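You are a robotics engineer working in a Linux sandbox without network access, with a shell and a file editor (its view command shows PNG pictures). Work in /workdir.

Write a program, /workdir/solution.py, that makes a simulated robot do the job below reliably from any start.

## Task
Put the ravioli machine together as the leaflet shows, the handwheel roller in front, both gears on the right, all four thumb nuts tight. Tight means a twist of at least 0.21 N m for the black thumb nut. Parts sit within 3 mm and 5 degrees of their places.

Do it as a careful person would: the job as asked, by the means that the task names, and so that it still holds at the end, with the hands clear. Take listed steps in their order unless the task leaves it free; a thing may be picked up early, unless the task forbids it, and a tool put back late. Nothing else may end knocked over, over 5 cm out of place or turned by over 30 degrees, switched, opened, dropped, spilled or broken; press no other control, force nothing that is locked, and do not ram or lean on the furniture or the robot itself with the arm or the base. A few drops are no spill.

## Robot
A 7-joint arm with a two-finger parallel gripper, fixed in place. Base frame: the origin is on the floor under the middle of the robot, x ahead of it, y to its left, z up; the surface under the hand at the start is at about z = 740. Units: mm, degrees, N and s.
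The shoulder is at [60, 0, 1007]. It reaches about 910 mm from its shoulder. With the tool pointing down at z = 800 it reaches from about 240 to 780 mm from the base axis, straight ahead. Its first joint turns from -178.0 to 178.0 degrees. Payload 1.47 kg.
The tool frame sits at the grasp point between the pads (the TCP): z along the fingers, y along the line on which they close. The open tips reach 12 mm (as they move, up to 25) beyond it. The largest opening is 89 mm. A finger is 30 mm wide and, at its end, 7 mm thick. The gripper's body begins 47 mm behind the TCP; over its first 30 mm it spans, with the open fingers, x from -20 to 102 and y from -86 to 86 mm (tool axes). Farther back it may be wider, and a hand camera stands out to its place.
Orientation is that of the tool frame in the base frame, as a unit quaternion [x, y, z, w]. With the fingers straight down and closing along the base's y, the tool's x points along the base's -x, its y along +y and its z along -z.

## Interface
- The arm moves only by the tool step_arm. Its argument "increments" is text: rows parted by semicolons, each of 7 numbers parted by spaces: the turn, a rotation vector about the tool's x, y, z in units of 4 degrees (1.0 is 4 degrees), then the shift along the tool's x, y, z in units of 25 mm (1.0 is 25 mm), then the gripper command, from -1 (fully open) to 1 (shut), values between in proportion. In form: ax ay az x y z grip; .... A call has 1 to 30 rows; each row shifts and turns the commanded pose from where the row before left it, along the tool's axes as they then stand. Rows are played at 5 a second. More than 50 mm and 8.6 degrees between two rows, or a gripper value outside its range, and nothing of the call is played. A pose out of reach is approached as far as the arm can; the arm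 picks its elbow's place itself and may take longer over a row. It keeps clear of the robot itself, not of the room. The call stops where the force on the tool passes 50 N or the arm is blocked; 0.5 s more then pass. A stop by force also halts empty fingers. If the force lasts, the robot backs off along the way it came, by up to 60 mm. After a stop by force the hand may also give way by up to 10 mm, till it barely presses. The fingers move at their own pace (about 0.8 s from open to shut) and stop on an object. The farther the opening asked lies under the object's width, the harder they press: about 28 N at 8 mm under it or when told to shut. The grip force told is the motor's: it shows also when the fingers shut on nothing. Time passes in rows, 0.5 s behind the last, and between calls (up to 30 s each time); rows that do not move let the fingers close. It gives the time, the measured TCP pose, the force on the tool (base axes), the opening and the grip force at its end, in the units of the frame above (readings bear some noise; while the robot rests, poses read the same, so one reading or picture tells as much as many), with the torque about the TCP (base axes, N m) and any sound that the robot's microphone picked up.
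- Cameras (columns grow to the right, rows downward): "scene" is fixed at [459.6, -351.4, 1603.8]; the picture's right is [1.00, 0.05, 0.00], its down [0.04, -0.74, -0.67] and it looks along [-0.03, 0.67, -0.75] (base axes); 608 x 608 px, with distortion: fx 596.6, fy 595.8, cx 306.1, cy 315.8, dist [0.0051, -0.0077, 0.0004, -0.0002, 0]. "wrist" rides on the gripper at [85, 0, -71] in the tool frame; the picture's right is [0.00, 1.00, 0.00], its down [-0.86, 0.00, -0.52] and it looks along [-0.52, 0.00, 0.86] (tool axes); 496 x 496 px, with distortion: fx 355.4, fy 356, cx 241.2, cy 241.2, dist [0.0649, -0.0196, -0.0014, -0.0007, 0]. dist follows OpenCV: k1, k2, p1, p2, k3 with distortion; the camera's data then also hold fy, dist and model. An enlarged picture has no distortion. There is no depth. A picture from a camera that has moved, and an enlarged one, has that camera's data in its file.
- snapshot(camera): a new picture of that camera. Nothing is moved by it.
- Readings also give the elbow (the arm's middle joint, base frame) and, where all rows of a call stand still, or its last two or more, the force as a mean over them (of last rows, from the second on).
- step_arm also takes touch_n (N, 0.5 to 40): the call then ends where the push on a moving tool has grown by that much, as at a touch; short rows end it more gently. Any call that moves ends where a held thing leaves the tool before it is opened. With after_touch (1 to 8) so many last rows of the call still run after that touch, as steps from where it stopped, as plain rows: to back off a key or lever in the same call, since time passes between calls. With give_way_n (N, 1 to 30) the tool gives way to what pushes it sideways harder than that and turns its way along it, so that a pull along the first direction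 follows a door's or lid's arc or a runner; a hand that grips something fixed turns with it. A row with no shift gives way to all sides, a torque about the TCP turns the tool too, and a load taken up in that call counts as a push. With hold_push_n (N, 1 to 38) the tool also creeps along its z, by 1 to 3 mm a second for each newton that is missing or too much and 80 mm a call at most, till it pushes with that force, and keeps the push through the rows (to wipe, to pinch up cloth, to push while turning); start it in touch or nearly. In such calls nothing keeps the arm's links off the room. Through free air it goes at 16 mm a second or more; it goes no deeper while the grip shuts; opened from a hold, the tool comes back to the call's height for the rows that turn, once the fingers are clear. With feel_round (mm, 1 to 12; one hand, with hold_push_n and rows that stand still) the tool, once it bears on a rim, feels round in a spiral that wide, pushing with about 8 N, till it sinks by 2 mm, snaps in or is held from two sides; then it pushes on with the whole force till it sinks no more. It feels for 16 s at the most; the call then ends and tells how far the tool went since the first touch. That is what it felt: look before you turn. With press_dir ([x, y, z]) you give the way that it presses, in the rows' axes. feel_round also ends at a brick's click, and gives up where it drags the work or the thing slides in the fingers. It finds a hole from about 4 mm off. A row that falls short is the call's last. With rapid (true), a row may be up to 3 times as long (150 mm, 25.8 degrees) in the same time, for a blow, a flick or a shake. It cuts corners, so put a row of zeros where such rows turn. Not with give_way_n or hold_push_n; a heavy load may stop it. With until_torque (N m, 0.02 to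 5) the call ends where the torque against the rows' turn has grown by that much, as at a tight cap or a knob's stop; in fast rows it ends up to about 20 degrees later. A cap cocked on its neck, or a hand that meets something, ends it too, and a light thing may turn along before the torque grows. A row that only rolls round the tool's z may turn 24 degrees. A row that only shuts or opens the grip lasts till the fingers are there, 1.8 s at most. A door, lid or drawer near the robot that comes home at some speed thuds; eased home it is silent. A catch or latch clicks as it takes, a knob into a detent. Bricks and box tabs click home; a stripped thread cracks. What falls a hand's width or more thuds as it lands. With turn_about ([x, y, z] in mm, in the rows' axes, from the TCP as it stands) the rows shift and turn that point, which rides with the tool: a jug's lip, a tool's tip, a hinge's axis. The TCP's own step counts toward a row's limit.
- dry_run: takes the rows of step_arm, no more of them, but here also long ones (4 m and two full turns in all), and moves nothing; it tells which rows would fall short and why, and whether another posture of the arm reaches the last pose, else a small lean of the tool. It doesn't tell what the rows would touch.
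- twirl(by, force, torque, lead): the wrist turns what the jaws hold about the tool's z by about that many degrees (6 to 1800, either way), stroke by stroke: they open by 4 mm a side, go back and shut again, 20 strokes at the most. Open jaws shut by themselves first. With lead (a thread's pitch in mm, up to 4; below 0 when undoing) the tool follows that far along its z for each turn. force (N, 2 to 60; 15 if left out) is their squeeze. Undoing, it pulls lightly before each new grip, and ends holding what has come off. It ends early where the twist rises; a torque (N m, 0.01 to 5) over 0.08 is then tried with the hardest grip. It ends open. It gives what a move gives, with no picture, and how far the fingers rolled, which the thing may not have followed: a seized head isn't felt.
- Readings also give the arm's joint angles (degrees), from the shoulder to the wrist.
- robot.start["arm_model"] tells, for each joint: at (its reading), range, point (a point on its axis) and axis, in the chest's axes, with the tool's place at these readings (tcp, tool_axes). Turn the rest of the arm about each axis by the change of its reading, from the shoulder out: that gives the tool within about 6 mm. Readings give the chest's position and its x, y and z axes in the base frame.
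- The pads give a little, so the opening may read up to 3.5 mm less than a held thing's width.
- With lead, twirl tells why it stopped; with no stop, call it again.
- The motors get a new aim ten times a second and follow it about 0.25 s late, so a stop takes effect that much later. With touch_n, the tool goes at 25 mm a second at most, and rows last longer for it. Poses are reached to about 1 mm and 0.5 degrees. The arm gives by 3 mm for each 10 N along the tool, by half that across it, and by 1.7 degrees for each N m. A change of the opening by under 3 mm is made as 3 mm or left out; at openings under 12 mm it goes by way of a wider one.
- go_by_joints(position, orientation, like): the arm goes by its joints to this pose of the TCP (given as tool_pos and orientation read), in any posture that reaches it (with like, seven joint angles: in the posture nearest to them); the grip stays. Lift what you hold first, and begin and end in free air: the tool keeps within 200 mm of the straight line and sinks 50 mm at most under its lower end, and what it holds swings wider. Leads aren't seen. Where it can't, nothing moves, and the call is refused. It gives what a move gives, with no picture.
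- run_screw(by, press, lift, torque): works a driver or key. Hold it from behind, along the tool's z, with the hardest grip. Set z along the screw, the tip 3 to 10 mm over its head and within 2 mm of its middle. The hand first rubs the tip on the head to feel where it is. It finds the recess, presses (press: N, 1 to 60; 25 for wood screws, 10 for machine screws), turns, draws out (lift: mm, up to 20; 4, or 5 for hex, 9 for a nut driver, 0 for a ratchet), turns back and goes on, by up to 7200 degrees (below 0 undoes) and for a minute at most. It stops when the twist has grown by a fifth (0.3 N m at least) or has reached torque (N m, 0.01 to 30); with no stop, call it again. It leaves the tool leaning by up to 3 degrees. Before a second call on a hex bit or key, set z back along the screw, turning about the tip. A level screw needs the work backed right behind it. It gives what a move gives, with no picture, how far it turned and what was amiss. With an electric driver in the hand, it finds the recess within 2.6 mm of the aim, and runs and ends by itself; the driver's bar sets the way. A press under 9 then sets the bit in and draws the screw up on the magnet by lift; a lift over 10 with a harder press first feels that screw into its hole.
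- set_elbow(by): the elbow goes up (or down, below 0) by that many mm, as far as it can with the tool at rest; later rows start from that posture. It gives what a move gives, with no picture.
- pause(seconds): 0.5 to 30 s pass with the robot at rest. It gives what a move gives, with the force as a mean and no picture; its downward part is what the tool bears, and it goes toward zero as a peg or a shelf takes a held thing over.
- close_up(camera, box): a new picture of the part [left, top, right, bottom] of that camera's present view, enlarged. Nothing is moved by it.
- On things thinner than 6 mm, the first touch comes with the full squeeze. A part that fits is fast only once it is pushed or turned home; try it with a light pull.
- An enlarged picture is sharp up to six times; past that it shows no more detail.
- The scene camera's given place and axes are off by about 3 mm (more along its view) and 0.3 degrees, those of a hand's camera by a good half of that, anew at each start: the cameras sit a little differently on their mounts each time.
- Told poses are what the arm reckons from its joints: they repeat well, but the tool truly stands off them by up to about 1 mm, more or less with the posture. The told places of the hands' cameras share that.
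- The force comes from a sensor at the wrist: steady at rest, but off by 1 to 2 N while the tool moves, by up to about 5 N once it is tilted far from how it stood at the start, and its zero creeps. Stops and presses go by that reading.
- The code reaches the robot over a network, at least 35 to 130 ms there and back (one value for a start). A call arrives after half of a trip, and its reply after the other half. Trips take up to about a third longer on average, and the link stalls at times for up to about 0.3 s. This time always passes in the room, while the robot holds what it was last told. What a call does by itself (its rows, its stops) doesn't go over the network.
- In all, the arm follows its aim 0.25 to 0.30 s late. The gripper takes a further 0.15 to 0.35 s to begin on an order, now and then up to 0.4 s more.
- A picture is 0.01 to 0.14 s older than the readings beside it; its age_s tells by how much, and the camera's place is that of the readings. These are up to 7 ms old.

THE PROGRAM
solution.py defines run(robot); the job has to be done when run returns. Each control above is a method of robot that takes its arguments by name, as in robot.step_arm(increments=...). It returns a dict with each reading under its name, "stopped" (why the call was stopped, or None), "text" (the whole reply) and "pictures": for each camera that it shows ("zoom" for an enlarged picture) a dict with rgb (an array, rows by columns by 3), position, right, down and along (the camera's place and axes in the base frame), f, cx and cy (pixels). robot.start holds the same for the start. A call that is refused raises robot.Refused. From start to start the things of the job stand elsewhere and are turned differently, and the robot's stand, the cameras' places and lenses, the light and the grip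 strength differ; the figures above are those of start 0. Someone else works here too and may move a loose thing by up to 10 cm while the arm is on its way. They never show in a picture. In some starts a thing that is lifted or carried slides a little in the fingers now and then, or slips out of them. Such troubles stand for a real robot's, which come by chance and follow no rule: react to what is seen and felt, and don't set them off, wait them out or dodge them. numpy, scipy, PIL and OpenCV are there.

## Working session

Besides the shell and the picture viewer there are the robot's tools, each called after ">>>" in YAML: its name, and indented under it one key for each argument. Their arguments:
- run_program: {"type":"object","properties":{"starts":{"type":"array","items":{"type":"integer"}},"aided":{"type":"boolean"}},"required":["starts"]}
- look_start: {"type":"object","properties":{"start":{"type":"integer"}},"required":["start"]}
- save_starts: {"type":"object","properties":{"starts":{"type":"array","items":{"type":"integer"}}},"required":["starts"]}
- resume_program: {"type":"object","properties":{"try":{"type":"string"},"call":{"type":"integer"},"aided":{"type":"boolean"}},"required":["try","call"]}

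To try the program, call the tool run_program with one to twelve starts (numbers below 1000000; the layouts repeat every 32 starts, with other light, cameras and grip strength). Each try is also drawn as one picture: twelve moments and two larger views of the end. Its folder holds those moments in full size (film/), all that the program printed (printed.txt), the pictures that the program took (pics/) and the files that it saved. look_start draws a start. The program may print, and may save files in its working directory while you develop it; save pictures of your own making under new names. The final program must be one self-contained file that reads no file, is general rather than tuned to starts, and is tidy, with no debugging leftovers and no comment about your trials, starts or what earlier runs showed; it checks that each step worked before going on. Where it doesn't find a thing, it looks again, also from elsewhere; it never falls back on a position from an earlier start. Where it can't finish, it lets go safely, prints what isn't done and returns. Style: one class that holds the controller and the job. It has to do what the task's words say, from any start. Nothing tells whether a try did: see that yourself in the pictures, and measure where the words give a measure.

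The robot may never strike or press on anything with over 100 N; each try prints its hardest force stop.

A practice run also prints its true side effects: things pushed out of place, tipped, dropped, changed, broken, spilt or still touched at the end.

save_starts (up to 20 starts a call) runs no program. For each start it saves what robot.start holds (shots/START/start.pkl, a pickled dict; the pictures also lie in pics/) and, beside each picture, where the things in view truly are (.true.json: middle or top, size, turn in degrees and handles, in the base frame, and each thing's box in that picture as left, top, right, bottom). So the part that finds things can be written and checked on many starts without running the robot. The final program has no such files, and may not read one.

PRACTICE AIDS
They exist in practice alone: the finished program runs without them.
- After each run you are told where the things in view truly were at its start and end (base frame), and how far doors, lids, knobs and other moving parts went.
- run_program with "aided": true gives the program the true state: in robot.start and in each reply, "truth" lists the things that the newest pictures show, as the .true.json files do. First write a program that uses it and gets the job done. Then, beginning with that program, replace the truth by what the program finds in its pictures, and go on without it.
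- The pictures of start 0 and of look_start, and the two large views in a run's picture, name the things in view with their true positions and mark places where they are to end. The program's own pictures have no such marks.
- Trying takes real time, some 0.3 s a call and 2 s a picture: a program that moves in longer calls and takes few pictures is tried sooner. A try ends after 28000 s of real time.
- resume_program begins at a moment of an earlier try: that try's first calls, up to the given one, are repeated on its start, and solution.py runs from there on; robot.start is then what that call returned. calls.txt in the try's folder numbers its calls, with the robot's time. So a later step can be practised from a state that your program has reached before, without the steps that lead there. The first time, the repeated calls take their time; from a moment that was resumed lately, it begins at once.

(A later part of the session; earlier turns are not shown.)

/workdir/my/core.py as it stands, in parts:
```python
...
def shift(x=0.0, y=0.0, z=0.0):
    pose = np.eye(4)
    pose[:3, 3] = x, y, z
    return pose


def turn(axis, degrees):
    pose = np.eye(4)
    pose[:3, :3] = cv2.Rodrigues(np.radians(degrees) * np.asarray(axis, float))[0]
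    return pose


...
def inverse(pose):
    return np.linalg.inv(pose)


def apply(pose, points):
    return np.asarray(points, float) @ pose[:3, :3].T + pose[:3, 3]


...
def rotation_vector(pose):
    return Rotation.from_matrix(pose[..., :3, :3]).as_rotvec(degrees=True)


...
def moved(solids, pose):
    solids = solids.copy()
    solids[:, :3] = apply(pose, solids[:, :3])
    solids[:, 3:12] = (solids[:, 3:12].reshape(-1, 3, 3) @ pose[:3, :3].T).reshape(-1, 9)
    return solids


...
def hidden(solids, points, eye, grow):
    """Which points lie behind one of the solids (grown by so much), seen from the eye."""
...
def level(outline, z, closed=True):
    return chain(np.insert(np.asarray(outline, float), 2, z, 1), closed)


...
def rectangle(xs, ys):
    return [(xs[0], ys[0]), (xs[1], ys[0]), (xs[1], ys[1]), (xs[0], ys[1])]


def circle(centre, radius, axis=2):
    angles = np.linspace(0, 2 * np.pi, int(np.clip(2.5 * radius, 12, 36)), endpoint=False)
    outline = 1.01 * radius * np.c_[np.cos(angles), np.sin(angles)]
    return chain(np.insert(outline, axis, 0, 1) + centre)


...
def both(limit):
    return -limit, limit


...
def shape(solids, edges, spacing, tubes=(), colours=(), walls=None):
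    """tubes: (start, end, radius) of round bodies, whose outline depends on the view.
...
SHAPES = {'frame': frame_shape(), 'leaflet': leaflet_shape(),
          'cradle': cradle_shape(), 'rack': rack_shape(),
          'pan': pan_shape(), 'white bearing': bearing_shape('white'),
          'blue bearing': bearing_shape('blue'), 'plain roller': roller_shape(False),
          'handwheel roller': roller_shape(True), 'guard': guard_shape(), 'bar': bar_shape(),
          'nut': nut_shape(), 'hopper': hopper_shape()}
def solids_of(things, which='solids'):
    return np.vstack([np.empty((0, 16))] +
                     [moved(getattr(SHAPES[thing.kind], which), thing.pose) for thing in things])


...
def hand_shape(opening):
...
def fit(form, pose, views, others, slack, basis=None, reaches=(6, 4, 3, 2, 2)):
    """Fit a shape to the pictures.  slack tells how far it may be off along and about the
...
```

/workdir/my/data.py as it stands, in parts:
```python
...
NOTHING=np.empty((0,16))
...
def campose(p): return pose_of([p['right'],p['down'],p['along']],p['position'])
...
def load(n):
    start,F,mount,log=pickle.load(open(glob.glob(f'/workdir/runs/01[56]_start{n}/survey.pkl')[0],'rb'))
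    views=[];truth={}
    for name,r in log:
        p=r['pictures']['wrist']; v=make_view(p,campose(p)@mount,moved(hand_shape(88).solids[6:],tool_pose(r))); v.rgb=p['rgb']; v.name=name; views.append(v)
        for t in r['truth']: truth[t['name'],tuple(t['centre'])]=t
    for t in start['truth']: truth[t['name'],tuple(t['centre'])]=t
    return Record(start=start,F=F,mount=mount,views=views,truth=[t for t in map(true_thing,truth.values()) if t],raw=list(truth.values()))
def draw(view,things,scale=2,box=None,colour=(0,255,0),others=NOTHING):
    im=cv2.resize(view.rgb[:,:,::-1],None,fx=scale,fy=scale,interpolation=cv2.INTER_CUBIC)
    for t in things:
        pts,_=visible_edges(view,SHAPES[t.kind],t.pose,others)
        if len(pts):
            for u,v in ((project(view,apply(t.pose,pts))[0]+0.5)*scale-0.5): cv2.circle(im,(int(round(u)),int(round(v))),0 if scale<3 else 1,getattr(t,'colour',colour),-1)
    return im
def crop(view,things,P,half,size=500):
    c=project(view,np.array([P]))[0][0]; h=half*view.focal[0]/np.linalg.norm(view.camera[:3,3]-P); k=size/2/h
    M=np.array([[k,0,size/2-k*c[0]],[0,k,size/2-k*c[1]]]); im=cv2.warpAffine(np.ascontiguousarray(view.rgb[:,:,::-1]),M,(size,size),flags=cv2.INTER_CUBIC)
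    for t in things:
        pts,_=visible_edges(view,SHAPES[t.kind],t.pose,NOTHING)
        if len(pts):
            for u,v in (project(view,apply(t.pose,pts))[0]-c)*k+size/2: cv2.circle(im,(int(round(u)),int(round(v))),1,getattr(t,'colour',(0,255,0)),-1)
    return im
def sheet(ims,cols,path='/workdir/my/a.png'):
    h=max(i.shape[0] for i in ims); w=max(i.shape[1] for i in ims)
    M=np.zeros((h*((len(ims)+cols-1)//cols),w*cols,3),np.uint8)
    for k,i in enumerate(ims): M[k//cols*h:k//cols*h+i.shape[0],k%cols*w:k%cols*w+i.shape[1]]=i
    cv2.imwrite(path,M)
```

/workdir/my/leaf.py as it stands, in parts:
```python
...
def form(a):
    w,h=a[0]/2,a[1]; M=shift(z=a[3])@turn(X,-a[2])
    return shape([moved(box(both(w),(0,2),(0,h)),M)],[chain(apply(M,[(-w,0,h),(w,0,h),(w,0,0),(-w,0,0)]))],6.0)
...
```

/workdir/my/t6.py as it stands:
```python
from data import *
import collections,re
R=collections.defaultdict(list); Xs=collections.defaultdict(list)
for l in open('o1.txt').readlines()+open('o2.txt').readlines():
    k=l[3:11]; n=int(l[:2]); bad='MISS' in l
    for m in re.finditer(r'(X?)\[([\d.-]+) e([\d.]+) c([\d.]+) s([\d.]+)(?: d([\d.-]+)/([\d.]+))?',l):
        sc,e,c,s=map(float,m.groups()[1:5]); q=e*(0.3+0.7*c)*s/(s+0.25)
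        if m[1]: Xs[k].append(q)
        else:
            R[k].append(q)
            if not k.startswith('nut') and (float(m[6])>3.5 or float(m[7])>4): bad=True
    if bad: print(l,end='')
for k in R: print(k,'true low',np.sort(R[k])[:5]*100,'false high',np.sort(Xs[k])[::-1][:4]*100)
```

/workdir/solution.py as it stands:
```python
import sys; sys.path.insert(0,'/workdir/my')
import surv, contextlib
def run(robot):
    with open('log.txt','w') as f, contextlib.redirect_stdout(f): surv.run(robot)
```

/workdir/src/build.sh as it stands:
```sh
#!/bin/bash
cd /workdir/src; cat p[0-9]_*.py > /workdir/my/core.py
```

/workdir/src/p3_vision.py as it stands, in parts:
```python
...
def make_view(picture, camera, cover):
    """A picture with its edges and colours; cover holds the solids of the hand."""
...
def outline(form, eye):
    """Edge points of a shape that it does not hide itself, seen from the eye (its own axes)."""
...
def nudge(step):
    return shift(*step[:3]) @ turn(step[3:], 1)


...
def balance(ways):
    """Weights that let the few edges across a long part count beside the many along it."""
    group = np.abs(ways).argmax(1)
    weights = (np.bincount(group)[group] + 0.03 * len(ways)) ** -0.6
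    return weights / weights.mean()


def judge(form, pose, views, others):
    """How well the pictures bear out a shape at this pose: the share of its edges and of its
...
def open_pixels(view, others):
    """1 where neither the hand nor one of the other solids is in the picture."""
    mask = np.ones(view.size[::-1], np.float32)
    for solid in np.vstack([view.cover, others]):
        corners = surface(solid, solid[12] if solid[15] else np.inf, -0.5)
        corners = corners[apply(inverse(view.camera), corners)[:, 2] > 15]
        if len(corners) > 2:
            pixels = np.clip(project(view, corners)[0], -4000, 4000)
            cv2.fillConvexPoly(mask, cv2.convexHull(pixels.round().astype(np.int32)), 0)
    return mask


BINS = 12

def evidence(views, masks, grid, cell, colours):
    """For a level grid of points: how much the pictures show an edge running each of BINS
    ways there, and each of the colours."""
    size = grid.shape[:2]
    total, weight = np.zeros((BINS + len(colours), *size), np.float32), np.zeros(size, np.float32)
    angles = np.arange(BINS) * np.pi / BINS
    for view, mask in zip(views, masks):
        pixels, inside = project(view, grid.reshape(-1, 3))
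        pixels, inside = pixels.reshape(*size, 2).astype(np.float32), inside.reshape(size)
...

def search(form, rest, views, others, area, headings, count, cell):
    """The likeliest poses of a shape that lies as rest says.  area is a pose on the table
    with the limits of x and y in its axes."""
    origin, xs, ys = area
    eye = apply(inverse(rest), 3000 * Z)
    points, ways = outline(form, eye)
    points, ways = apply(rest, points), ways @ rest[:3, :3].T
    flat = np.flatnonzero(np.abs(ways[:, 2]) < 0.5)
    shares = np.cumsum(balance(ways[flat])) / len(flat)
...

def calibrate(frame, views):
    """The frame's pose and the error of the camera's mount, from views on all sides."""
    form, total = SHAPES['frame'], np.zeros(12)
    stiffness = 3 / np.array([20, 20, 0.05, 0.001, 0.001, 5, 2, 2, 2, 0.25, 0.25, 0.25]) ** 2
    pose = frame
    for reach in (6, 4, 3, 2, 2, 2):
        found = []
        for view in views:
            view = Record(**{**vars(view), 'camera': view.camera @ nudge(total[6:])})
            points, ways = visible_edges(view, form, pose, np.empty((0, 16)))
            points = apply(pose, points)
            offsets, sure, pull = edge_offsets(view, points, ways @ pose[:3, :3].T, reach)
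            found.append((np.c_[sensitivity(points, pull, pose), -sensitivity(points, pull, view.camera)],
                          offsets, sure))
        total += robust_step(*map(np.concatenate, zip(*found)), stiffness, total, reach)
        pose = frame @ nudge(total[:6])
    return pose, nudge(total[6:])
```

```bash
cd /workdir/src; python3 - <<'E'
s=open('p3_vision.py').read()
a=s.index('def search('); b=s.index('def calibrate(')
s=s[:a]+'''def probes_of(form, rest):
    """What to look for where: (point, an edge's heading or a colour's name, weight).
    Around a coloured body, its colour counts against it."""
    eye = apply(inverse(rest), 3000 * Z)
    points, ways = outline(form, eye)
    points, ways = apply(rest, points), ways @ rest[:3, :3].T
    flat = np.flatnonzero(np.abs(ways[:, 2]) < 0.5)
    shares = np.cumsum(balance(ways[flat])) / len(flat)
    chosen = flat[np.searchsorted(shares, np.linspace(0.005, 0.995, 100))]
    probes = [(points[index], np.arctan2(ways[index, 1], ways[index, 0]), times / 100)
              for index, times in zip(*np.unique(chosen, return_counts=True))]
    skins = {name: apply(rest, skin[~hidden(form.walls, skin, eye, -1.2)])
             for name, skin in form.skins.items()}
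    for name, skin in skins.items():
        if len(skin):
            weight = 0.5 * len(skin) / sum(map(len, skins.values()))
            some = skin[::max(1, len(skin) // 25)]
            probes += [(point, name, weight / len(some)) for point in some]
            xs, ys, _ = np.linspace(skin.min(0) - 9, skin.max(0) + 9, 3).T
            probes += [(np.array([xs[i], ys[j], skin[:, 2].max()]), name, -weight / 10)
                       for i, j in np.ndindex(3, 3) if (i, j) != (1, 1)]
    return probes


def search(form, rest, views, others, area, headings, count, cell):
    """The likeliest poses of a shape that lies as rest says.  area is a pose on the table
    with the limits of x and y in its axes."""
    origin, *limits = area
    probes, names = probes_of(form, rest), list(form.skins)
    rim = int(max(np.hypot(*point[:2]) for point, _, _ in probes) / cell) + 2
    x, y = (low + cell * np.arange(-rim, (high - low) // cell + rim + 1) for low, high in limits)
    plane = apply(origin, np.stack(np.broadcast_arrays(x, y[:, None], 0), -1))
    masks = [open_pixels(view, others) for view in views]
    heights = np.array([point[2] for point, _, _ in probes])
    storeys = np.round(heights / (2.5 * cell))
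    layers = {storey: evidence(views, masks, plane + heights[storeys == storey].mean() * Z, names)
              for storey in set(storeys)}

    rows, columns = len(y) - 2 * rim, len(x) - 2 * rim
    best, best_heading = np.full((rows, columns), -1, np.float32), np.zeros((rows, columns))
    for heading in headings:
        spin = turn(Z, heading)[:2, :2] / cell
        score = np.zeros((rows, columns), np.float32)
        for (point, what, weight), storey in zip(probes, storeys):
            index = (BINS + names.index(what) if isinstance(what, str)
                     else round((what + np.radians(heading)) / np.pi * BINS) % BINS)
            column, row = (round(value) + rim for value in spin @ point[:2])
            cv2.scaleAdd(layers[storey][index, row:row + rows, column:column + columns],
                         weight, score, score)
        best_heading[score > best] = heading
        best = np.maximum(best, score)

    found = []
    for _ in range(count):
        row, column = np.unravel_index(best.argmax(), best.shape)
        found.append((best[row, column], origin @ shift(x[column + rim], y[row + rim])
                      @ turn(Z, best_heading[row, column]) @ rest))
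        cv2.circle(best, (int(column), int(row)), 6, -1, -1)
    return found


'''+s[b:]
s=s.replace("def evidence(views, masks, grid, cell, colours):","def evidence(views, masks, grid, colours):")
open('p3_vision.py','w').write(s)
E
./build.sh; cd ../my; (OMP_NUM_THREADS=1 python3 t5.py 0 1 2 3 4 5 6 7 > o1.txt &  OMP_NUM_THREADS=1 python3 t5.py 8 9 10 11 12 13 14 15 > o2.txt; wait); python3 t6.py; head -12 o1.txt | cut -c1-18 | tr '\n' ' '
```

```text
 1 white be 4.3s  [0.93 e0.71 c0.75 s2.5 d0.7/0.3] [0.70 e0.73 c0.67 s2.9 d1.0/0.0] [0.91 e0.67 c0.67 s2.8 d1.1/0.3] MISSING  X[0.60 e0.00 c1.00 s0.0]
 3 plain ro 4.0s  MISSING  X[0.68 e0.49 c0.57 s1.5]
 3 guard    1.6s  [1.08 e0.78 c0.75 s2.2 d0.3/0.0] [1.02 e0.70 c0.74 s2.2 d7.6/0.1]  X[0.95 e0.63 c0.70 s2.2]
 3 white be 4.9s  [0.93 e0.60 c0.79 s3.9 d0.9/0.4] [0.85 e0.59 c0.81 s2.7 d0.4/0.1] [0.59 e0.56 c0.89 s1.9 d0.6/0.0] MISSING  X[0.71 e0.47 c0.49 s3.3]
 4 guard    1.6s  [1.01 e0.71 c0.94 s2.0 d1.4/0.6] [0.88 e0.48 c0.82 s2.0 d23.9/0.7]  X[0.98 e0.46 c0.82 s1.9]
 4 white be 5.2s  [0.98 e0.65 c0.99 s1.5 d0.8/0.1] [0.94 e0.69 c0.82 s2.4 d1.1/0.1] MISSING
 5 white be 5.4s  [0.98 e0.74 c0.77 s2.5 d1.1/0.3] [0.86 e0.67 c0.65 s4.0 d0.4/0.2] [0.84 e0.62 c0.77 s2.8 d0.8/0.1] MISSING
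 6 white be 5.1s  [0.92 e0.70 c0.95 s1.7 d0.8/0.2] [0.85 e0.66 c0.77 s3.0 d0.5/0.7] MISSING
 7 white be 4.5s  [0.97 e0.76 c0.84 s1.5 d1.6/0.6] [0.61 e0.65 c0.82 s2.3 d2.1/1.1] [0.88 e0.60 c0.56 s3.1 d1.4/0.0] MISSING  X[0.68 e0.00 c1.00 s0.0]
 8 bar      2.3s  [0.69 e0.78 c1.00 s2.2 d0.6/0.4] MISSING  X[0.49 e0.00 c1.00 s0.0]
 8 blue bea 5.8s  [0.90 e0.65 c0.87 s3.3 d0.3/1.5] [0.80 e0.62 c0.90 s2.8 d0.7/1.2] [0.93 e0.59 c0.92 s3.9 d1.2/1.0] MISSING  X[0.60 e0.78 c0.00 s1.8]
 9 white be 4.6s  [0.95 e0.67 c0.92 s2.9 d0.9/0.8] [0.96 e0.62 c0.87 s2.9 d1.4/1.7] [0.89 e0.60 c0.71 s3.9 d1.9/1.1] MISSING
10 white be 4.9s  [0.94 e0.58 c0.87 s2.3 d0.6/0.7] [0.93 e0.61 c0.73 s2.9 d0.4/0.3] [0.77 e0.49 c0.60 s2.3 d0.4/0.7] MISSING
11 blue bea 4.7s  [0.56 e0.68 c0.92 s4.8 d1.1/0.5] [0.64 e0.68 c0.85 s2.8 d0.3/0.3] [0.94 e0.64 c0.90 s3.7 d0.6/0.5] MISSING  X[0.58 e0.68 c0.00 s3.6]
14 white be 4.8s  [0.77 e0.61 c0.76 s3.4 d1.4/0.0] [0.92 e0.57 c0.87 s2.0 d0.3/0.2] [0.85 e0.59 c0.58 s2.6 d0.8/0.1] MISSING  X[0.58 e0.00 c1.00 s0.0]
leaflet  true low [39.3 46.2 48.7 49.3 51.3] false high [50.1 47.3 47.3 45.9]
handwhee true low [41.5 41.8 42.2 43.1 43.6] false high [37.7 35.4 33.9 33.5]
plain ro true low [42.  42.5 43.  43.5 44.4] false high [29.4 20.9 19.3 18.4]
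cradle   true low [37.6 46.6 47.4 48.6 48.7] false high [42.1 40.9 38.2 37.3]
guard    true low [37.3 47.1 50.6 51.  51.4] false high [71.5 64.5 62.5 61. ]
rack     true low [47.5 54.2 55.8 58.2 58.6] false high [54.5 48.4 45.3 42.7]
pan      true low [62.9 64.  64.5 66.  66.9] false high [63.4 60.  59.3 58. ]
hopper   true low [48.3 53.2 55.7 55.7 56.9] false high [44.9 44.  43.6 40. ]
bar      true low [60.5 61.9 62.3 62.9 64.1] false high [35.2 30.6 30.1 24.3]
blue bea true low [48.8 49.3 49.4 50.7 51.9] false high [20.7 20.5 20.5 20. ]
white be true low [31.8 38.  38.4 40.3 42.6] false high [28.1  0.   0.   0. ]
nut      true low [54.1 55.6 56.9 58.  58.8] false high [22.3 20.7 19.7 19.3]
 0 leaflet  0.4s    0 handwhee 5.6s    0 plain ro 4.4s    0 cradle   3.9s    0 guard    1.5s    0 rack     1.6s    0 pan      0.8s    0 hopper   1.6s    0 bar      2.1s    0 blue bea 5.2s    0 white be 5.1s    0 nut      3.2s   
```

```bash
cd /workdir/src; sed -i 's/solid\[12\] if solid\[15\] else np.inf, -0.5/solid[12] if solid[15] else 200, -0.5/' p3_vision.py; ./build.sh; cd ../my; (OMP_NUM_THREADS=1 python3 t5.py 0 1 2 3 4 5 6 7 > o1.txt &  OMP_NUM_THREADS=1 python3 t5.py 8 9 10 11 12 13 14 15 > o2.txt; wait); python3 t6.py; head -12 o1.txt | cut -c1-18 | tr '\n' ' '
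```

```text
 1 white be 4.8s  [0.93 e0.71 c0.75 s2.5 d0.7/0.3] [0.96 e0.73 c0.67 s2.9 d1.0/0.0] [0.91 e0.67 c0.67 s2.8 d1.1/0.3] MISSING
 3 plain ro 4.0s  MISSING  X[0.99 e0.49 c0.57 s1.5]
 3 guard    1.6s  [1.08 e0.78 c0.75 s2.2 d0.3/0.0] [1.00 e0.70 c0.74 s2.2 d7.6/0.1]  X[0.92 e0.63 c0.70 s2.2]
 3 white be 4.7s  [0.93 e0.60 c0.79 s3.9 d0.9/0.4] [0.85 e0.59 c0.81 s2.7 d0.4/0.1] [0.86 e0.56 c0.89 s1.9 d0.6/0.1] MISSING  X[0.84 e0.47 c0.49 s3.3]
 4 guard    1.9s  [1.12 e0.71 c0.94 s2.0 d1.4/0.6] [0.91 e0.48 c0.82 s2.0 d23.9/0.7]  X[1.10 e0.46 c0.82 s1.9]
 4 pan      0.7s  [0.38 e0.64 c1.00 s1.1 d9.7/0.1]  X[0.66 e0.61 c1.00 s1.3]
14 guard    1.6s  [1.03 e0.72 c0.91 s2.1 d6.6/0.4] [1.15 e0.70 c0.93 s2.0 d0.3/0.4]  X[1.05 e0.53 c0.78 s1.9]
15 blue bea 5.4s  [0.95 e0.62 c0.97 s3.5 d2.3/0.8] [0.92 e0.62 c0.93 s3.5 d1.9/0.3] [0.59 e0.58 c0.96 s3.5 d2.1/0.5] MISSING  X[0.55 e0.68 c0.00 s1.7]
leaflet  true low [39.3 46.2 48.7 49.3 51.3] false high [50.1 47.3 47.3 45.9]
handwhee true low [41.5 41.8 42.2 43.1 43.6] false high [37.7 35.4 33.9 33.5]
plain ro true low [42.  42.5 43.  43.5 44.4] false high [29.4 22.2 20.9 19.4]
cradle   true low [37.6 46.6 47.4 48.6 48.7] false high [42.1 40.9 38.2 37.3]
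guard    true low [37.3 48.7 51.4 51.4 51.5] false high [71.5 62.5 61.  60.6]
rack     true low [47.5 54.1 55.4 58.2 58.6] false high [14.8 14.7 14.2 14.1]
pan      true low [52.1 59.5 62.9 64.  64.5] false high [60.6 57.7 55.7 54.9]
hopper   true low [48.3 53.2 55.7 55.7 56.9] false high [44.9 43.6 43.3 40. ]
bar      true low [60.5 61.9 62.3 62.9 64.1] false high [30.5 28.  27.3 26. ]
blue bea true low [48.8 49.5 50.7 51.9 52. ] false high [20.7 20.5 20.5 20.4]
white be true low [31.8 38.4 38.6 40.3 41.8] false high [28.1]
nut      true low [54.1 55.6 56.9 58.  58.8] false high [23.9 21.1 20.7 19.7]
 0 leaflet  0.4s    0 handwhee 5.1s    0 plain ro 4.4s    0 cradle   3.8s    0 guard    1.7s    0 rack     1.4s    0 pan      0.8s    0 hopper   1.6s    0 bar      1.9s    0 blue bea 4.8s    0 white be 4.7s    0 nut      3.4s   
```

```bash
cd /workdir/my; cat > t8.py <<'E'
from data import *
ims=[]
for n,kind,half in ((4,'guard',110),(4,'pan',110),(3,'plain roller',140),(15,'blue bearing',90),(14,'guard',110)):
    d=load(n); th=pickle.load(open(f'things{n}.pkl','rb')); mine=[g for g in th if g.kind==kind]
    O=solids_of([t for t in th if t.kind!=kind],'walls')
    t=max([t for t in d.truth if t.kind==kind],key=lambda t:min([np.linalg.norm(t.pose[:3,3]-g.pose[:3,3]) for g in mine] or [0]))
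    js=[judge(SHAPES[t.kind],t.pose,[v],O) for v in d.views[5:10]]
    print(n,(inverse(d.F)@t.pose)[:2,3],' '.join('e%.2f c%.2f s%.1f'%(j.edges,j.colour,j.seen) for j in js if j.seen))
    t.colour=(255,0,255)
    for i in np.argsort([-j.seen for j in js])[:2]: ims.append(crop(d.views[5+i],mine+[t],t.pose[:3,3]+11*Z,half,380))
    if n==15:
        for i in (5,6): ims.append(cv2.resize((d.views[i].rgb[:,:,::-1]*(0.3+0.7*open_pixels(d.views[i],solids_of(th[:10],'walls'))[...,None])).astype(np.uint8),(380,380)))
sheet(ims,4)
E
python3 t8.py
```

```text
4 [276.9  53.3] e0.38 c0.95 s0.5 e0.77 c0.90 s0.7 e0.89 c0.98 s0.4
4 [ 392.8 -177.3] e0.83 c1.00 s0.5 e0.70 c1.00 s0.8
3 [-283.2  130.6] e0.35 c1.00 s0.4 e0.50 c0.49 s1.1
15 [-442.3 -185. ] e0.34 c0.79 s0.7 e0.15 c0.79 s0.5
14 [303.3   7.7] e0.68 c0.96 s0.4 e0.91 c0.89 s0.7 e0.76 c0.96 s0.5
```

View /workdir/my/a.png

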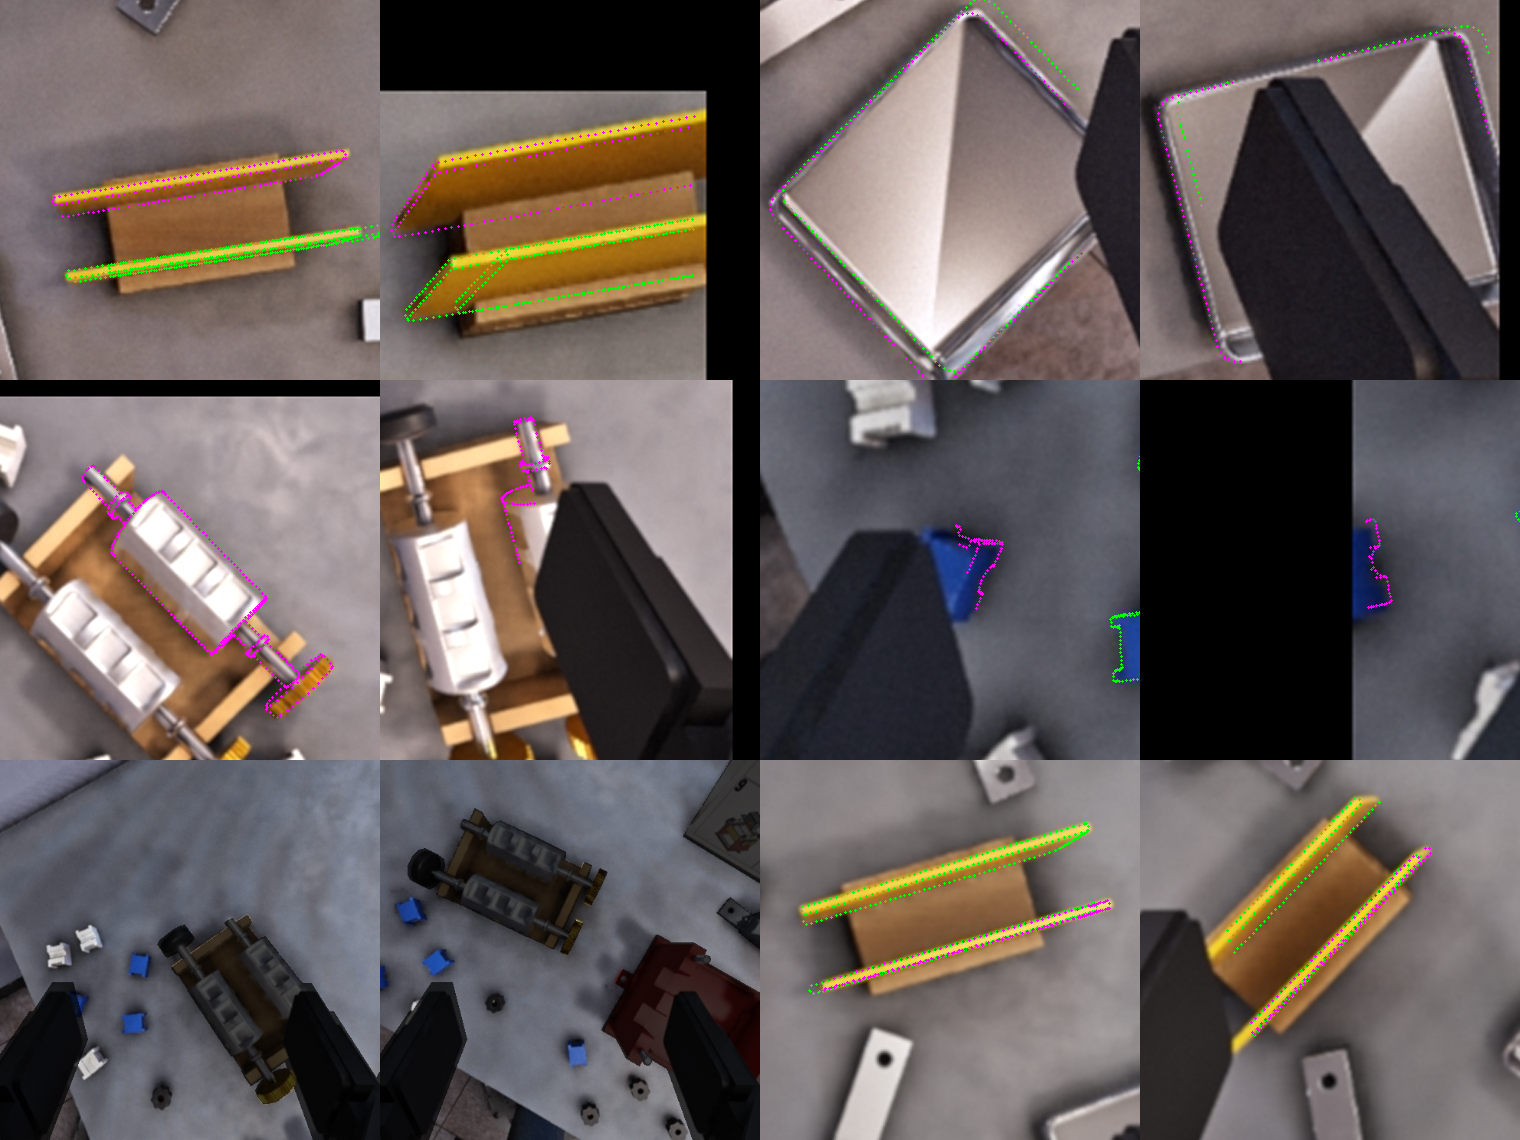

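```bash
cd /workdir; ls runs/005_start6/*.png runs/008_start6/v*.png runs/009_start6/v*.png runs/011_start6/v*.png | sed 's/runs\///; s/_start6//; s/.png//' | tr '\n' ' '
```

```text
005/film 005/v00_frame 005/v01_frame 005/v02_frame 005/v03_frame 005/v04_frame 005/v05_frameL 005/v06_frameL 005/v07_frameL 005/v08_frameR 005/v09_frameR 005/v10_frameR 005/v11_white 005/v12_white 005/v13_white 005/v14_blue 005/v15_blue 005/v16_blue 005/v17_rollers 005/v18_rollers 005/v19_rollers 005/v20_rollers 005/v21_rollers 005/v22_rollers 005/v23_hopper 005/v24_hopper 005/v25_hopper 005/v26_guards 005/v27_guards 005/v28_guards 005/v29_bar 005/v30_bar 005/v31_bar 005/v32_pan 005/v33_pan 005/v34_pan 005/v35_nut 005/v36_nut 005/v37_nut 008/v00_pan 008/v01_pan 008/v02_pan 008/v03_pan 008/v04_white 008/v05_white 008/v06_white 008/v07_white 008/v08_white 009/v00_pan 009/v01_plain 009/v02_plain 009/v03_plain 009/v04_hand 009/v05_hand 009/v06_hand 009/v07_hand 009/v08_hand 011/v00_guard 011/v01_guard 011/v02_guard 011/v03_bar 011/v04_bar 011/v05_bar 011/v06_nuts 
```

```bash
cd /workdir/my; cat >> data.py <<'E'
MOUNT6=nudge(np.array([0.9,0.6,-2.5,0.02,-0.13,0.17])); F6=shift(550.1,49.4,740)@turn(Z,-90)
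def old(name):
    r,v=name.split('/'); f=glob.glob(f'/workdir/runs/{r}_start6/{v}*.json')[0]; p=json.load(open(f)); p['rgb']=cv2.imread(f[:-4]+'png')[:,:,::-1].copy()
    tool=np.eye(4); tool[:3,:3]=p['tool_R']; tool[:3,3]=p['tool_pos']
    w=make_view(p,campose(p)@MOUNT6,moved(hand_shape(round(p['opening'])).solids[6:],tool)); w.rgb=p['rgb']; w.tool=tool; w.opening=p['opening']; return w
E
python3 - <<'E'
import sys; sys.path.insert(0,'/workdir/my')
from data import *
V=[old('005/v3%d'%i) for i in (2,3,4)]
P=fit(SHAPES['pan'],shift(514,-460,740)@turn(Z,-55),V,NOTHING,np.array([5,5,0,0,0,5])); print(P[:3,3],rotation_vector(P))
f=SHAPES['pan']
SHAPES['t']=shape([f.solids],[level(rectangle(both(62),both(72)),2.6),level(rectangle(both(65),both(75)),0)],3.0)
T=[Record(kind='pan',pose=P),Record(kind='t',pose=P,colour=(255,0,255))]
sheet([draw(v,T,1.5) for v in V[:2]]+[draw(old('008/v0%d'%i),[],1.5) for i in (0,3)],2)
E
```

```text
Traceback (most recent call last):
  File "<stdin>", line 3, in <module>
  File "/workdir/my/data.py", line 47, in old
    w=make_view(p,campose(p)@MOUNT6,moved(hand_shape(round(p['opening'])).solids[6:],tool)); w.rgb=p['rgb']; w.tool=tool; w.opening=p['opening']; return w
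                                                           ~^^^^^^^^^^^
KeyError: 'opening'
```

View /workdir/my/a.png

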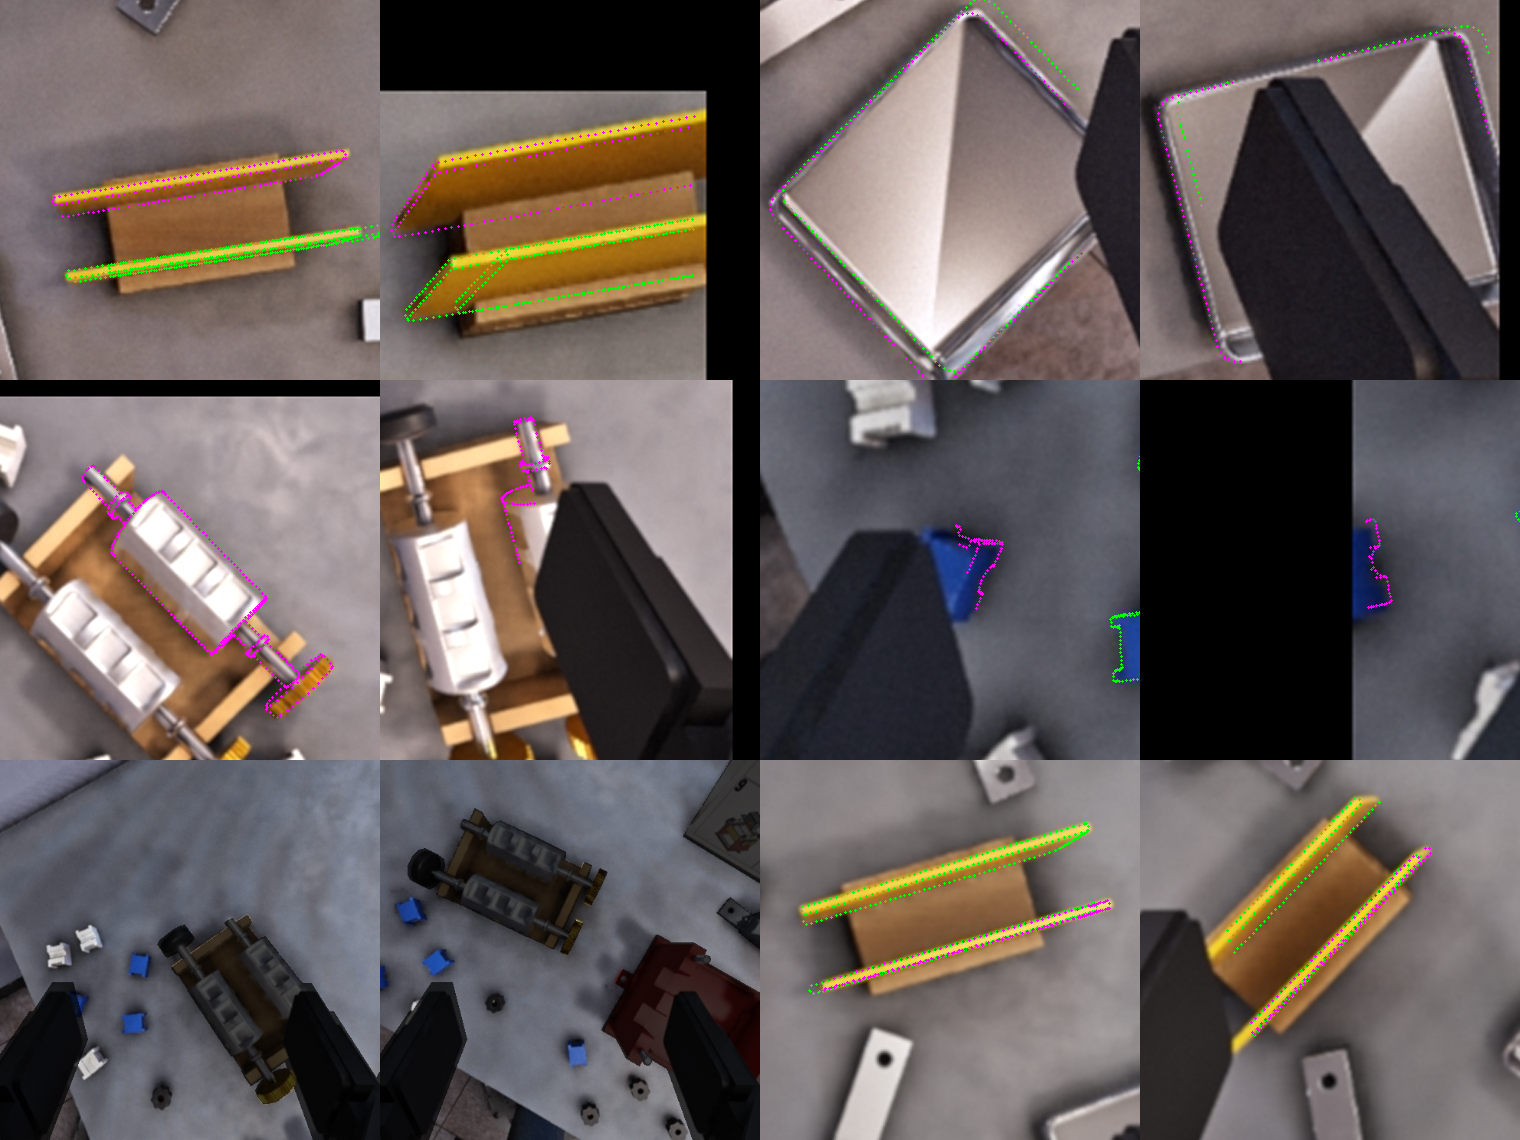

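```bash
cd /workdir/my; sed -i "s/    tool=np.eye(4); tool\[:3,:3\]=p\['tool_R'\]/    p.setdefault('opening',88); tool=np.eye(4); tool[:3,:3]=p['tool_R']/" data.py
python3 - <<'E'
import sys; sys.path.insert(0,'/workdir/my')
from data import *
V=[old('005/v3%d'%i) for i in (2,3,4)]
P=fit(SHAPES['pan'],shift(514,-460,740)@turn(Z,-55),V,NOTHING,np.array([5,5,0,0,0,5])); print(P[:3,3],rotation_vector(P))
f=SHAPES['pan']
SHAPES['t']=shape([f.solids],[level(rectangle(both(61.5),both(71.5)),2.6)],3.0)
T=[Record(kind='pan',pose=P),Record(kind='t',pose=P,colour=(255,0,255))]
sheet([draw(v,T,1.2) for v in V[:2]]+[draw(old('008/v0%d'%i),[],1.2) for i in (0,3)],2)
E
```

```text
[ 514.5 -461.2  740. ] [  0.   -0.  -55.1]
```

View /workdir/my/a.png

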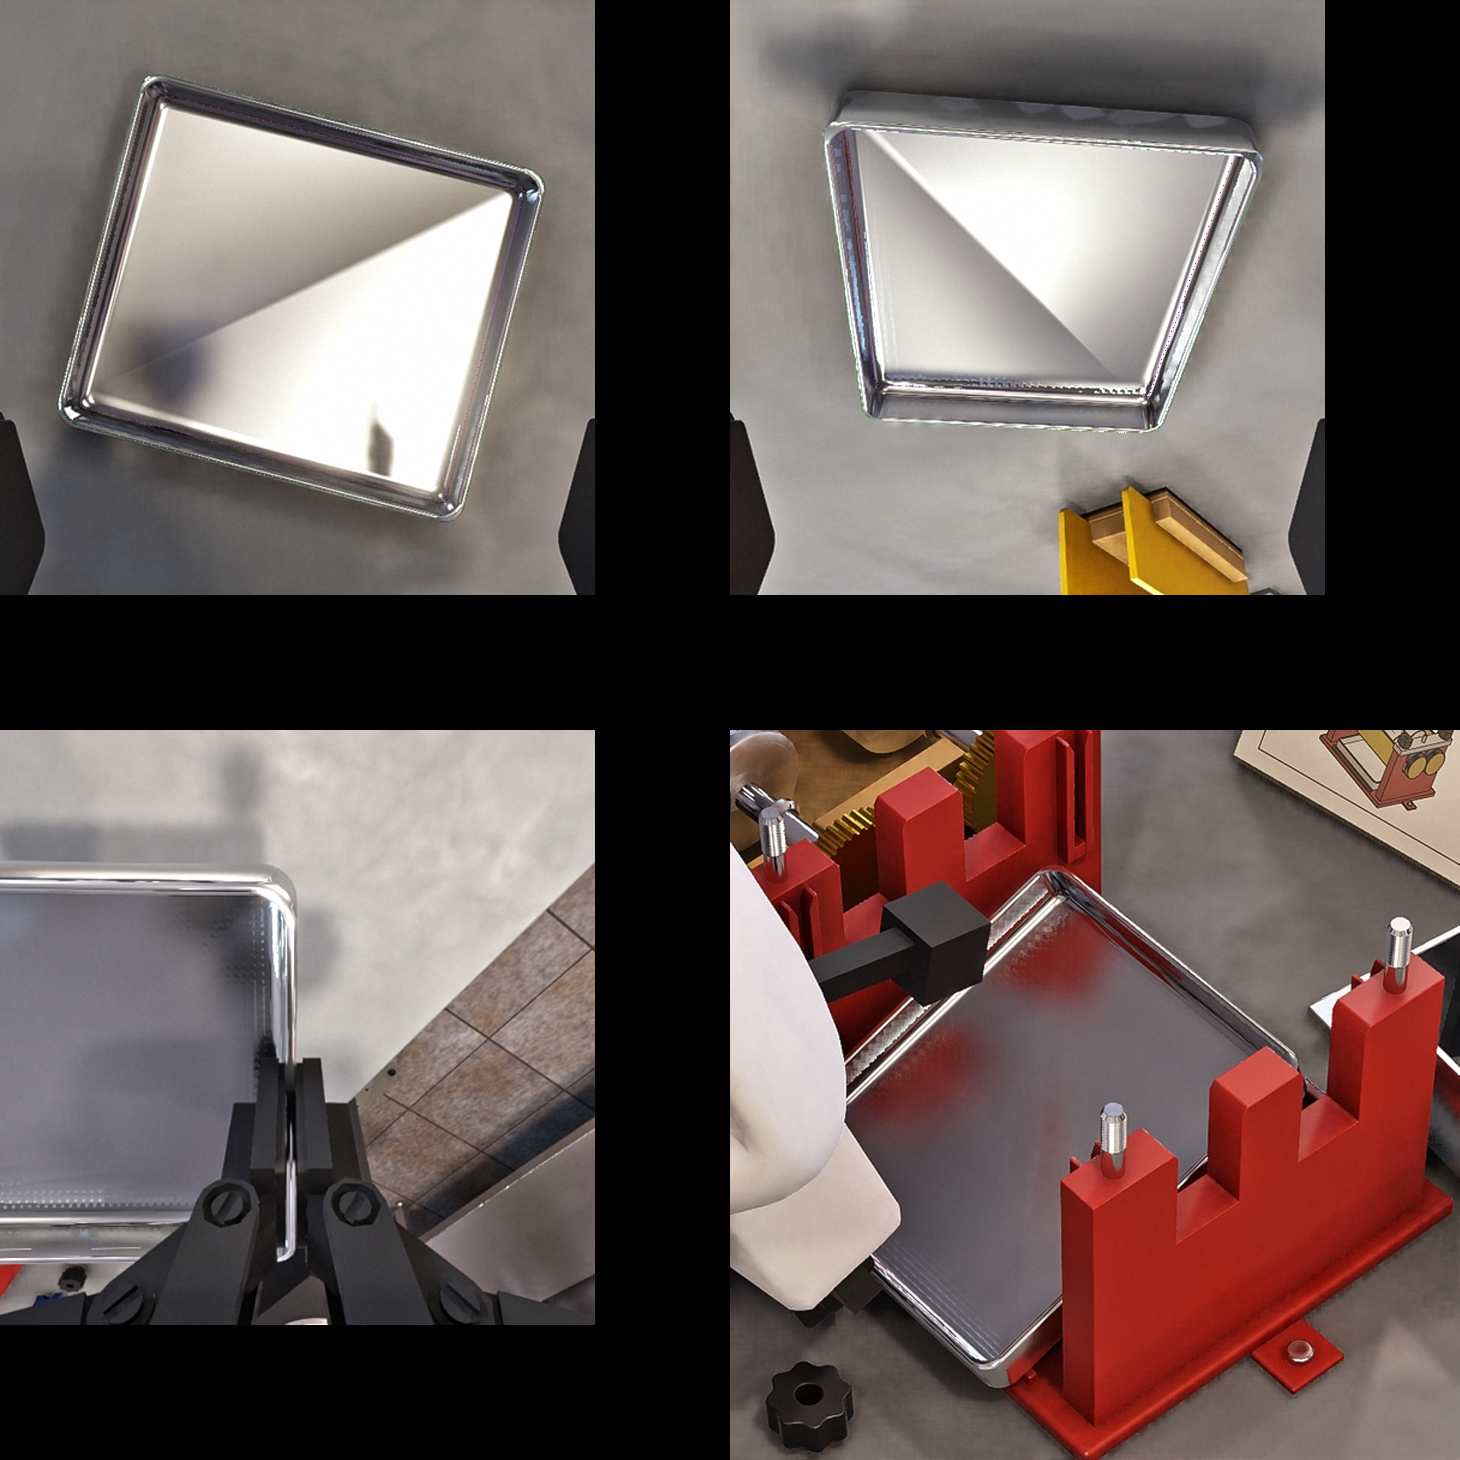

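```bash
cd /workdir/my; ./pp 009 120 | grep -v truth | sed -n '10,50p' | cut -c1-120; grep -n "roller\|plain\|hand" ../runs/009_start6/solution.py | cut -c1-220
```

```text
 133.6 go [ 26. -28.   0. 143.   0.  66.   8.] F [0.1, 0.3, 0.3] Tq [-0.03, 0.03, -0.02] w 36.1 gf 0.0 err [-0.6   0.2  
 135.4 to F [0.0, -0.1, 0.1] Tq [0.01, 0.01, -0.02] w 36.1 gf 0.0 err [-0.6   0.1  -0.36] [-0.02  0.11 -0.17] []
 137.0 down F [0.2, 0.2, 0.3] Tq [-0.03, 0.03, -0.01] w 36.1 gf 0.1 err [-0.3  -0.3   0.14] [-0.02  0.11 -0.05] []
 138.5 shut F [0.3, 0.1, 0.6] Tq [-0.03, 0.04, -0.01] w 24.9 gf 27.9  ['mean force: [0.12, 0.2, 0.47]']
 139.9 to F [0.2, 0.2, -0.3] Tq [-0.04, 0.03, -0.03] w 24.9 gf 28.0 err [ 0.   -0.3   0.14] [ 0.    0.   -0.17] ['mean f
 141.5 to F [0.4, 0.4, 0.5] Tq [-0.06, 0.08, -0.01] w 24.9 gf 27.7 err [ 0.   -0.1   0.44] [ 0.    0.   -0.05] []
 143.1 go [ -4.   9.   0. 104.   0.  67.  -4.] F [0.8, 0.1, 0.1] Tq [-0.02, 0.12, -0.02] w 24.9 gf 27.9 err [ 0.3  -1.4 
 144.5 to F [0.0, 0.1, -0.4] Tq [-0.01, 0.01, -0.02] w 24.9 gf 28.0 err [-0.4   0.2   0.14] [ 0.    0.11 -0.11] ['mean f
 147.3 down F [-1.7, -0.1, 3.5] Tq [0.01, 0.06, 0.01] w 24.9 gf 27.6 err [0.   0.   2.24] [ 0.    0.   -0.11] []
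 148.9 grip F [0.0, -0.2, 0.3] Tq [0.03, 0.01, -0.01] w 35.6 gf 0.1  ['mean force: [0.06, -0.16, 0.35]']
 150.5 to F [-0.1, -0.1, 0.2] Tq [0.03, -0.01, -0.02] w 35.6 gf 0.1 err [-0.1  -0.3   0.74] [ 0.    0.   -0.11] []
 151.9 grip F [0.0, -0.1, -0.2] Tq [0.02, 0.01, -0.02] w 64.5 gf 0.0  ['mean force: [0.0, -0.16, 0.08]']
 155.0 go [ 28.  37.   0.  62.   0.  81. 115.] F [0.2, -0.2, 0.0] Tq [0.03, 0.02, -0.01] w 64.5 gf 0.1 err [-0.11  0.41 
 156.8 to F [-0.1, -0.2, -0.3] Tq [0.03, 0.0, -0.02] w 64.5 gf 0.2 err [-0.21 -0.69 -0.14] [ 0.08  0.08 -0.  ] []
 158.5 down F [0.1, 0.1, 0.3] Tq [-0.01, 0.03, -0.01] w 64.5 gf 0.0 err [ 0.19  0.31 -0.24] [ 0.08  0.08 -0.  ] []
 160.2 shut F [0.1, 0.0, 0.2] Tq [0.06, 0.01, 0.0] w 51.7 gf 27.4  ['mean force: [0.02, 0.04, 0.23]']
 161.7 to F [0.1, 0.3, -3.6] Tq [-0.01, 0.04, -0.02] w 51.7 gf 27.0 err [-0.21  0.31 -0.04] [ 0.08  0.08 -0.  ] ['mean f
 163.4 to F [-0.1, 0.1, -3.1] Tq [0.02, -0.01, -0.02] w 51.7 gf 27.7 err [-0.41  0.11  0.86] [ 0.16  0.   -0.  ] []
 164.8 weight F [-0.2, -0.2, -3.7] Tq [0.05, -0.02, -0.02] w 51.7 gf 27.6  ['mean force: [-0.17, 0.09, -3.75]']
 167.4 go [  5.   9.   0. 104.   0.  67.  95.] F [0.3, 0.2, -3.6] Tq [0.0, 0.06, -0.03] w 51.7 gf 27.4 err [ 0.6  -0.   
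 169.8 to F [0.1, -0.1, -3.6] Tq [0.05, 0.02, -0.02] w 51.7 gf 27.5 err [-0.1   0.9  -0.14] [-0.08  0.24  0.08] ['mean f
 172.2 down F [0.2, 0.5, -1.4] Tq [0.11, -0.02, -0.02] w 51.7 gf 27.6 err [0.1  0.3  1.46] [-0.    0.16  0.08] []
 173.4 grip F [-0.1, -0.1, -0.2] Tq [0.01, -0.01, -0.02] w 60.1 gf 0.0  ['mean force: [-0.2, 0.08, -0.04]']
 174.8 to F [-0.2, -0.1, -0.3] Tq [0.01, -0.01, -0.02] w 60.1 gf 0.0 err [-0.9  -0.2   0.76] [-0.    0.16 -0.  ] []
 176.3 grip F [-0.2, -0.2, -0.2] Tq [0.03, -0.02, -0.03] w 57.2 gf 0.1  ['mean force: [-0.19, -0.08, -0.2]']
 178.4 go [ 36.  -2.   0. 130. -48.  27. 162.] F [-0.2, 0.6, -0.1] Tq [-0.07, -0.02, -0.09] w 57.2 gf 0.1 err [-0.14  0.
 181.0 to F [-0.1, 0.2, 0.0] Tq [-0.02, 0.01, -0.06] w 57.2 gf 0.0 err [-0.04 -0.26 -0.25] [0.07 0.11 0.03] ['mean force
 183.2 in F [0.1, 0.6, -0.1] Tq [-0.07, 0.02, -0.08] w 57.2 gf 0.1 err [ 0.77 -0.15  0.37] [0.07 0.11 0.03] []
 185.1 grip F [0.0, 0.6, 0.0] Tq [-0.07, 0.04, -0.07] w 51.7 gf 27.7  ['mean force: [-0.23, 0.55, -0.06]']
 186.7 to F [0.1, 0.3, -4.4] Tq [-0.06, 0.04, -0.07] w 51.7 gf 27.5 err [ 0.07 -0.35 -0.33] [-0.11  0.28  0.05] ['mean f
 189.2 to F [0.0, 0.2, -4.2] Tq [-0.04, 0.04, -0.04] w 51.7 gf 27.1 err [ 0.07  1.35 -0.43] [-0.13 -0.   -0.13] []
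 192.3 go [  5. -22.   0. 153. -16.  12. 110.] F [0.0, -0.1, -4.0] Tq [-0.02, 0.06, -0.03] w 51.7 gf 28.0 err [ 0.05  0.
 193.8 to F [0.0, 0.3, -4.0] Tq [-0.06, 0.08, -0.06] w 51.7 gf 27.8 err [-0.15  0.3  -0.23] [-0.33  0.03 -0.03] ['mean f
 197.1 down F [0.1, -0.3, -1.7] Tq [0.29, 0.0, 0.0] w 51.7 gf 28.1 err [0.15 0.4  1.37] [-0.13 -0.13 -0.13] []
 199.1 grip F [-0.3, 0.2, -0.1] Tq [-0.02, -0.04, -0.05] w 58.1 gf 0.0  ['mean force: [-0.21, 0.23, -0.84]']
 201.6 to F [0.1, 0.1, -0.2] Tq [0.0, 0.02, -0.04] w 58.1 gf 0.1 err [-0.22 -0.5  -0.35] [-0.08  0.13 -0.03] []
 202.8 to F [-0.2, 0.1, -0.4] Tq [0.0, -0.05, -0.04] w 58.1 gf 0.0 err [-1.02 -0.2  -0.05] [ 0.05  0.21 -0.15] []
13:    # plain roller
15:    a.pick(P@g,64); a.play([[0]*6+[a.g]]*4); a.say('weight'); tr(a.pic('plain'),'roller')
17:    a.go(up(B,130)); a.to(up(B,40),still=2); a.pic('plain'); a.to(up(B,-2),'down',touch_n=8); a.w(60); a.to(up(B,130))
18:    tr(a.side('plain',F[:3,3]+[0,0,70],300),'roller')
21:    a.w(58); a.go(up(Ap,150)); a.to(Ap,still=2); a.to(A,'in',touch_n=6); a.side('hand',P[:3,3],300); a.w(0); a.to(up(A,20),step=10,still=3); a.to(up(A,220)); tr(a.pic('hand'),'roller')
23:    a.go(up(B,130)); a.to(up(B,58),still=2); a.pic('hand'); a.to(up(B,-2),'down',touch_n=8); tr(a.side('hand',F[:3,3]+[0,0,70],300),'roller');a.w(58); a.to(B@T([0,0,-40]),step=10); a.to(up(a.cmd,100))
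24:    tr(a.side('hand',F[:3,3]+[0,0,70],300),'roller')
```

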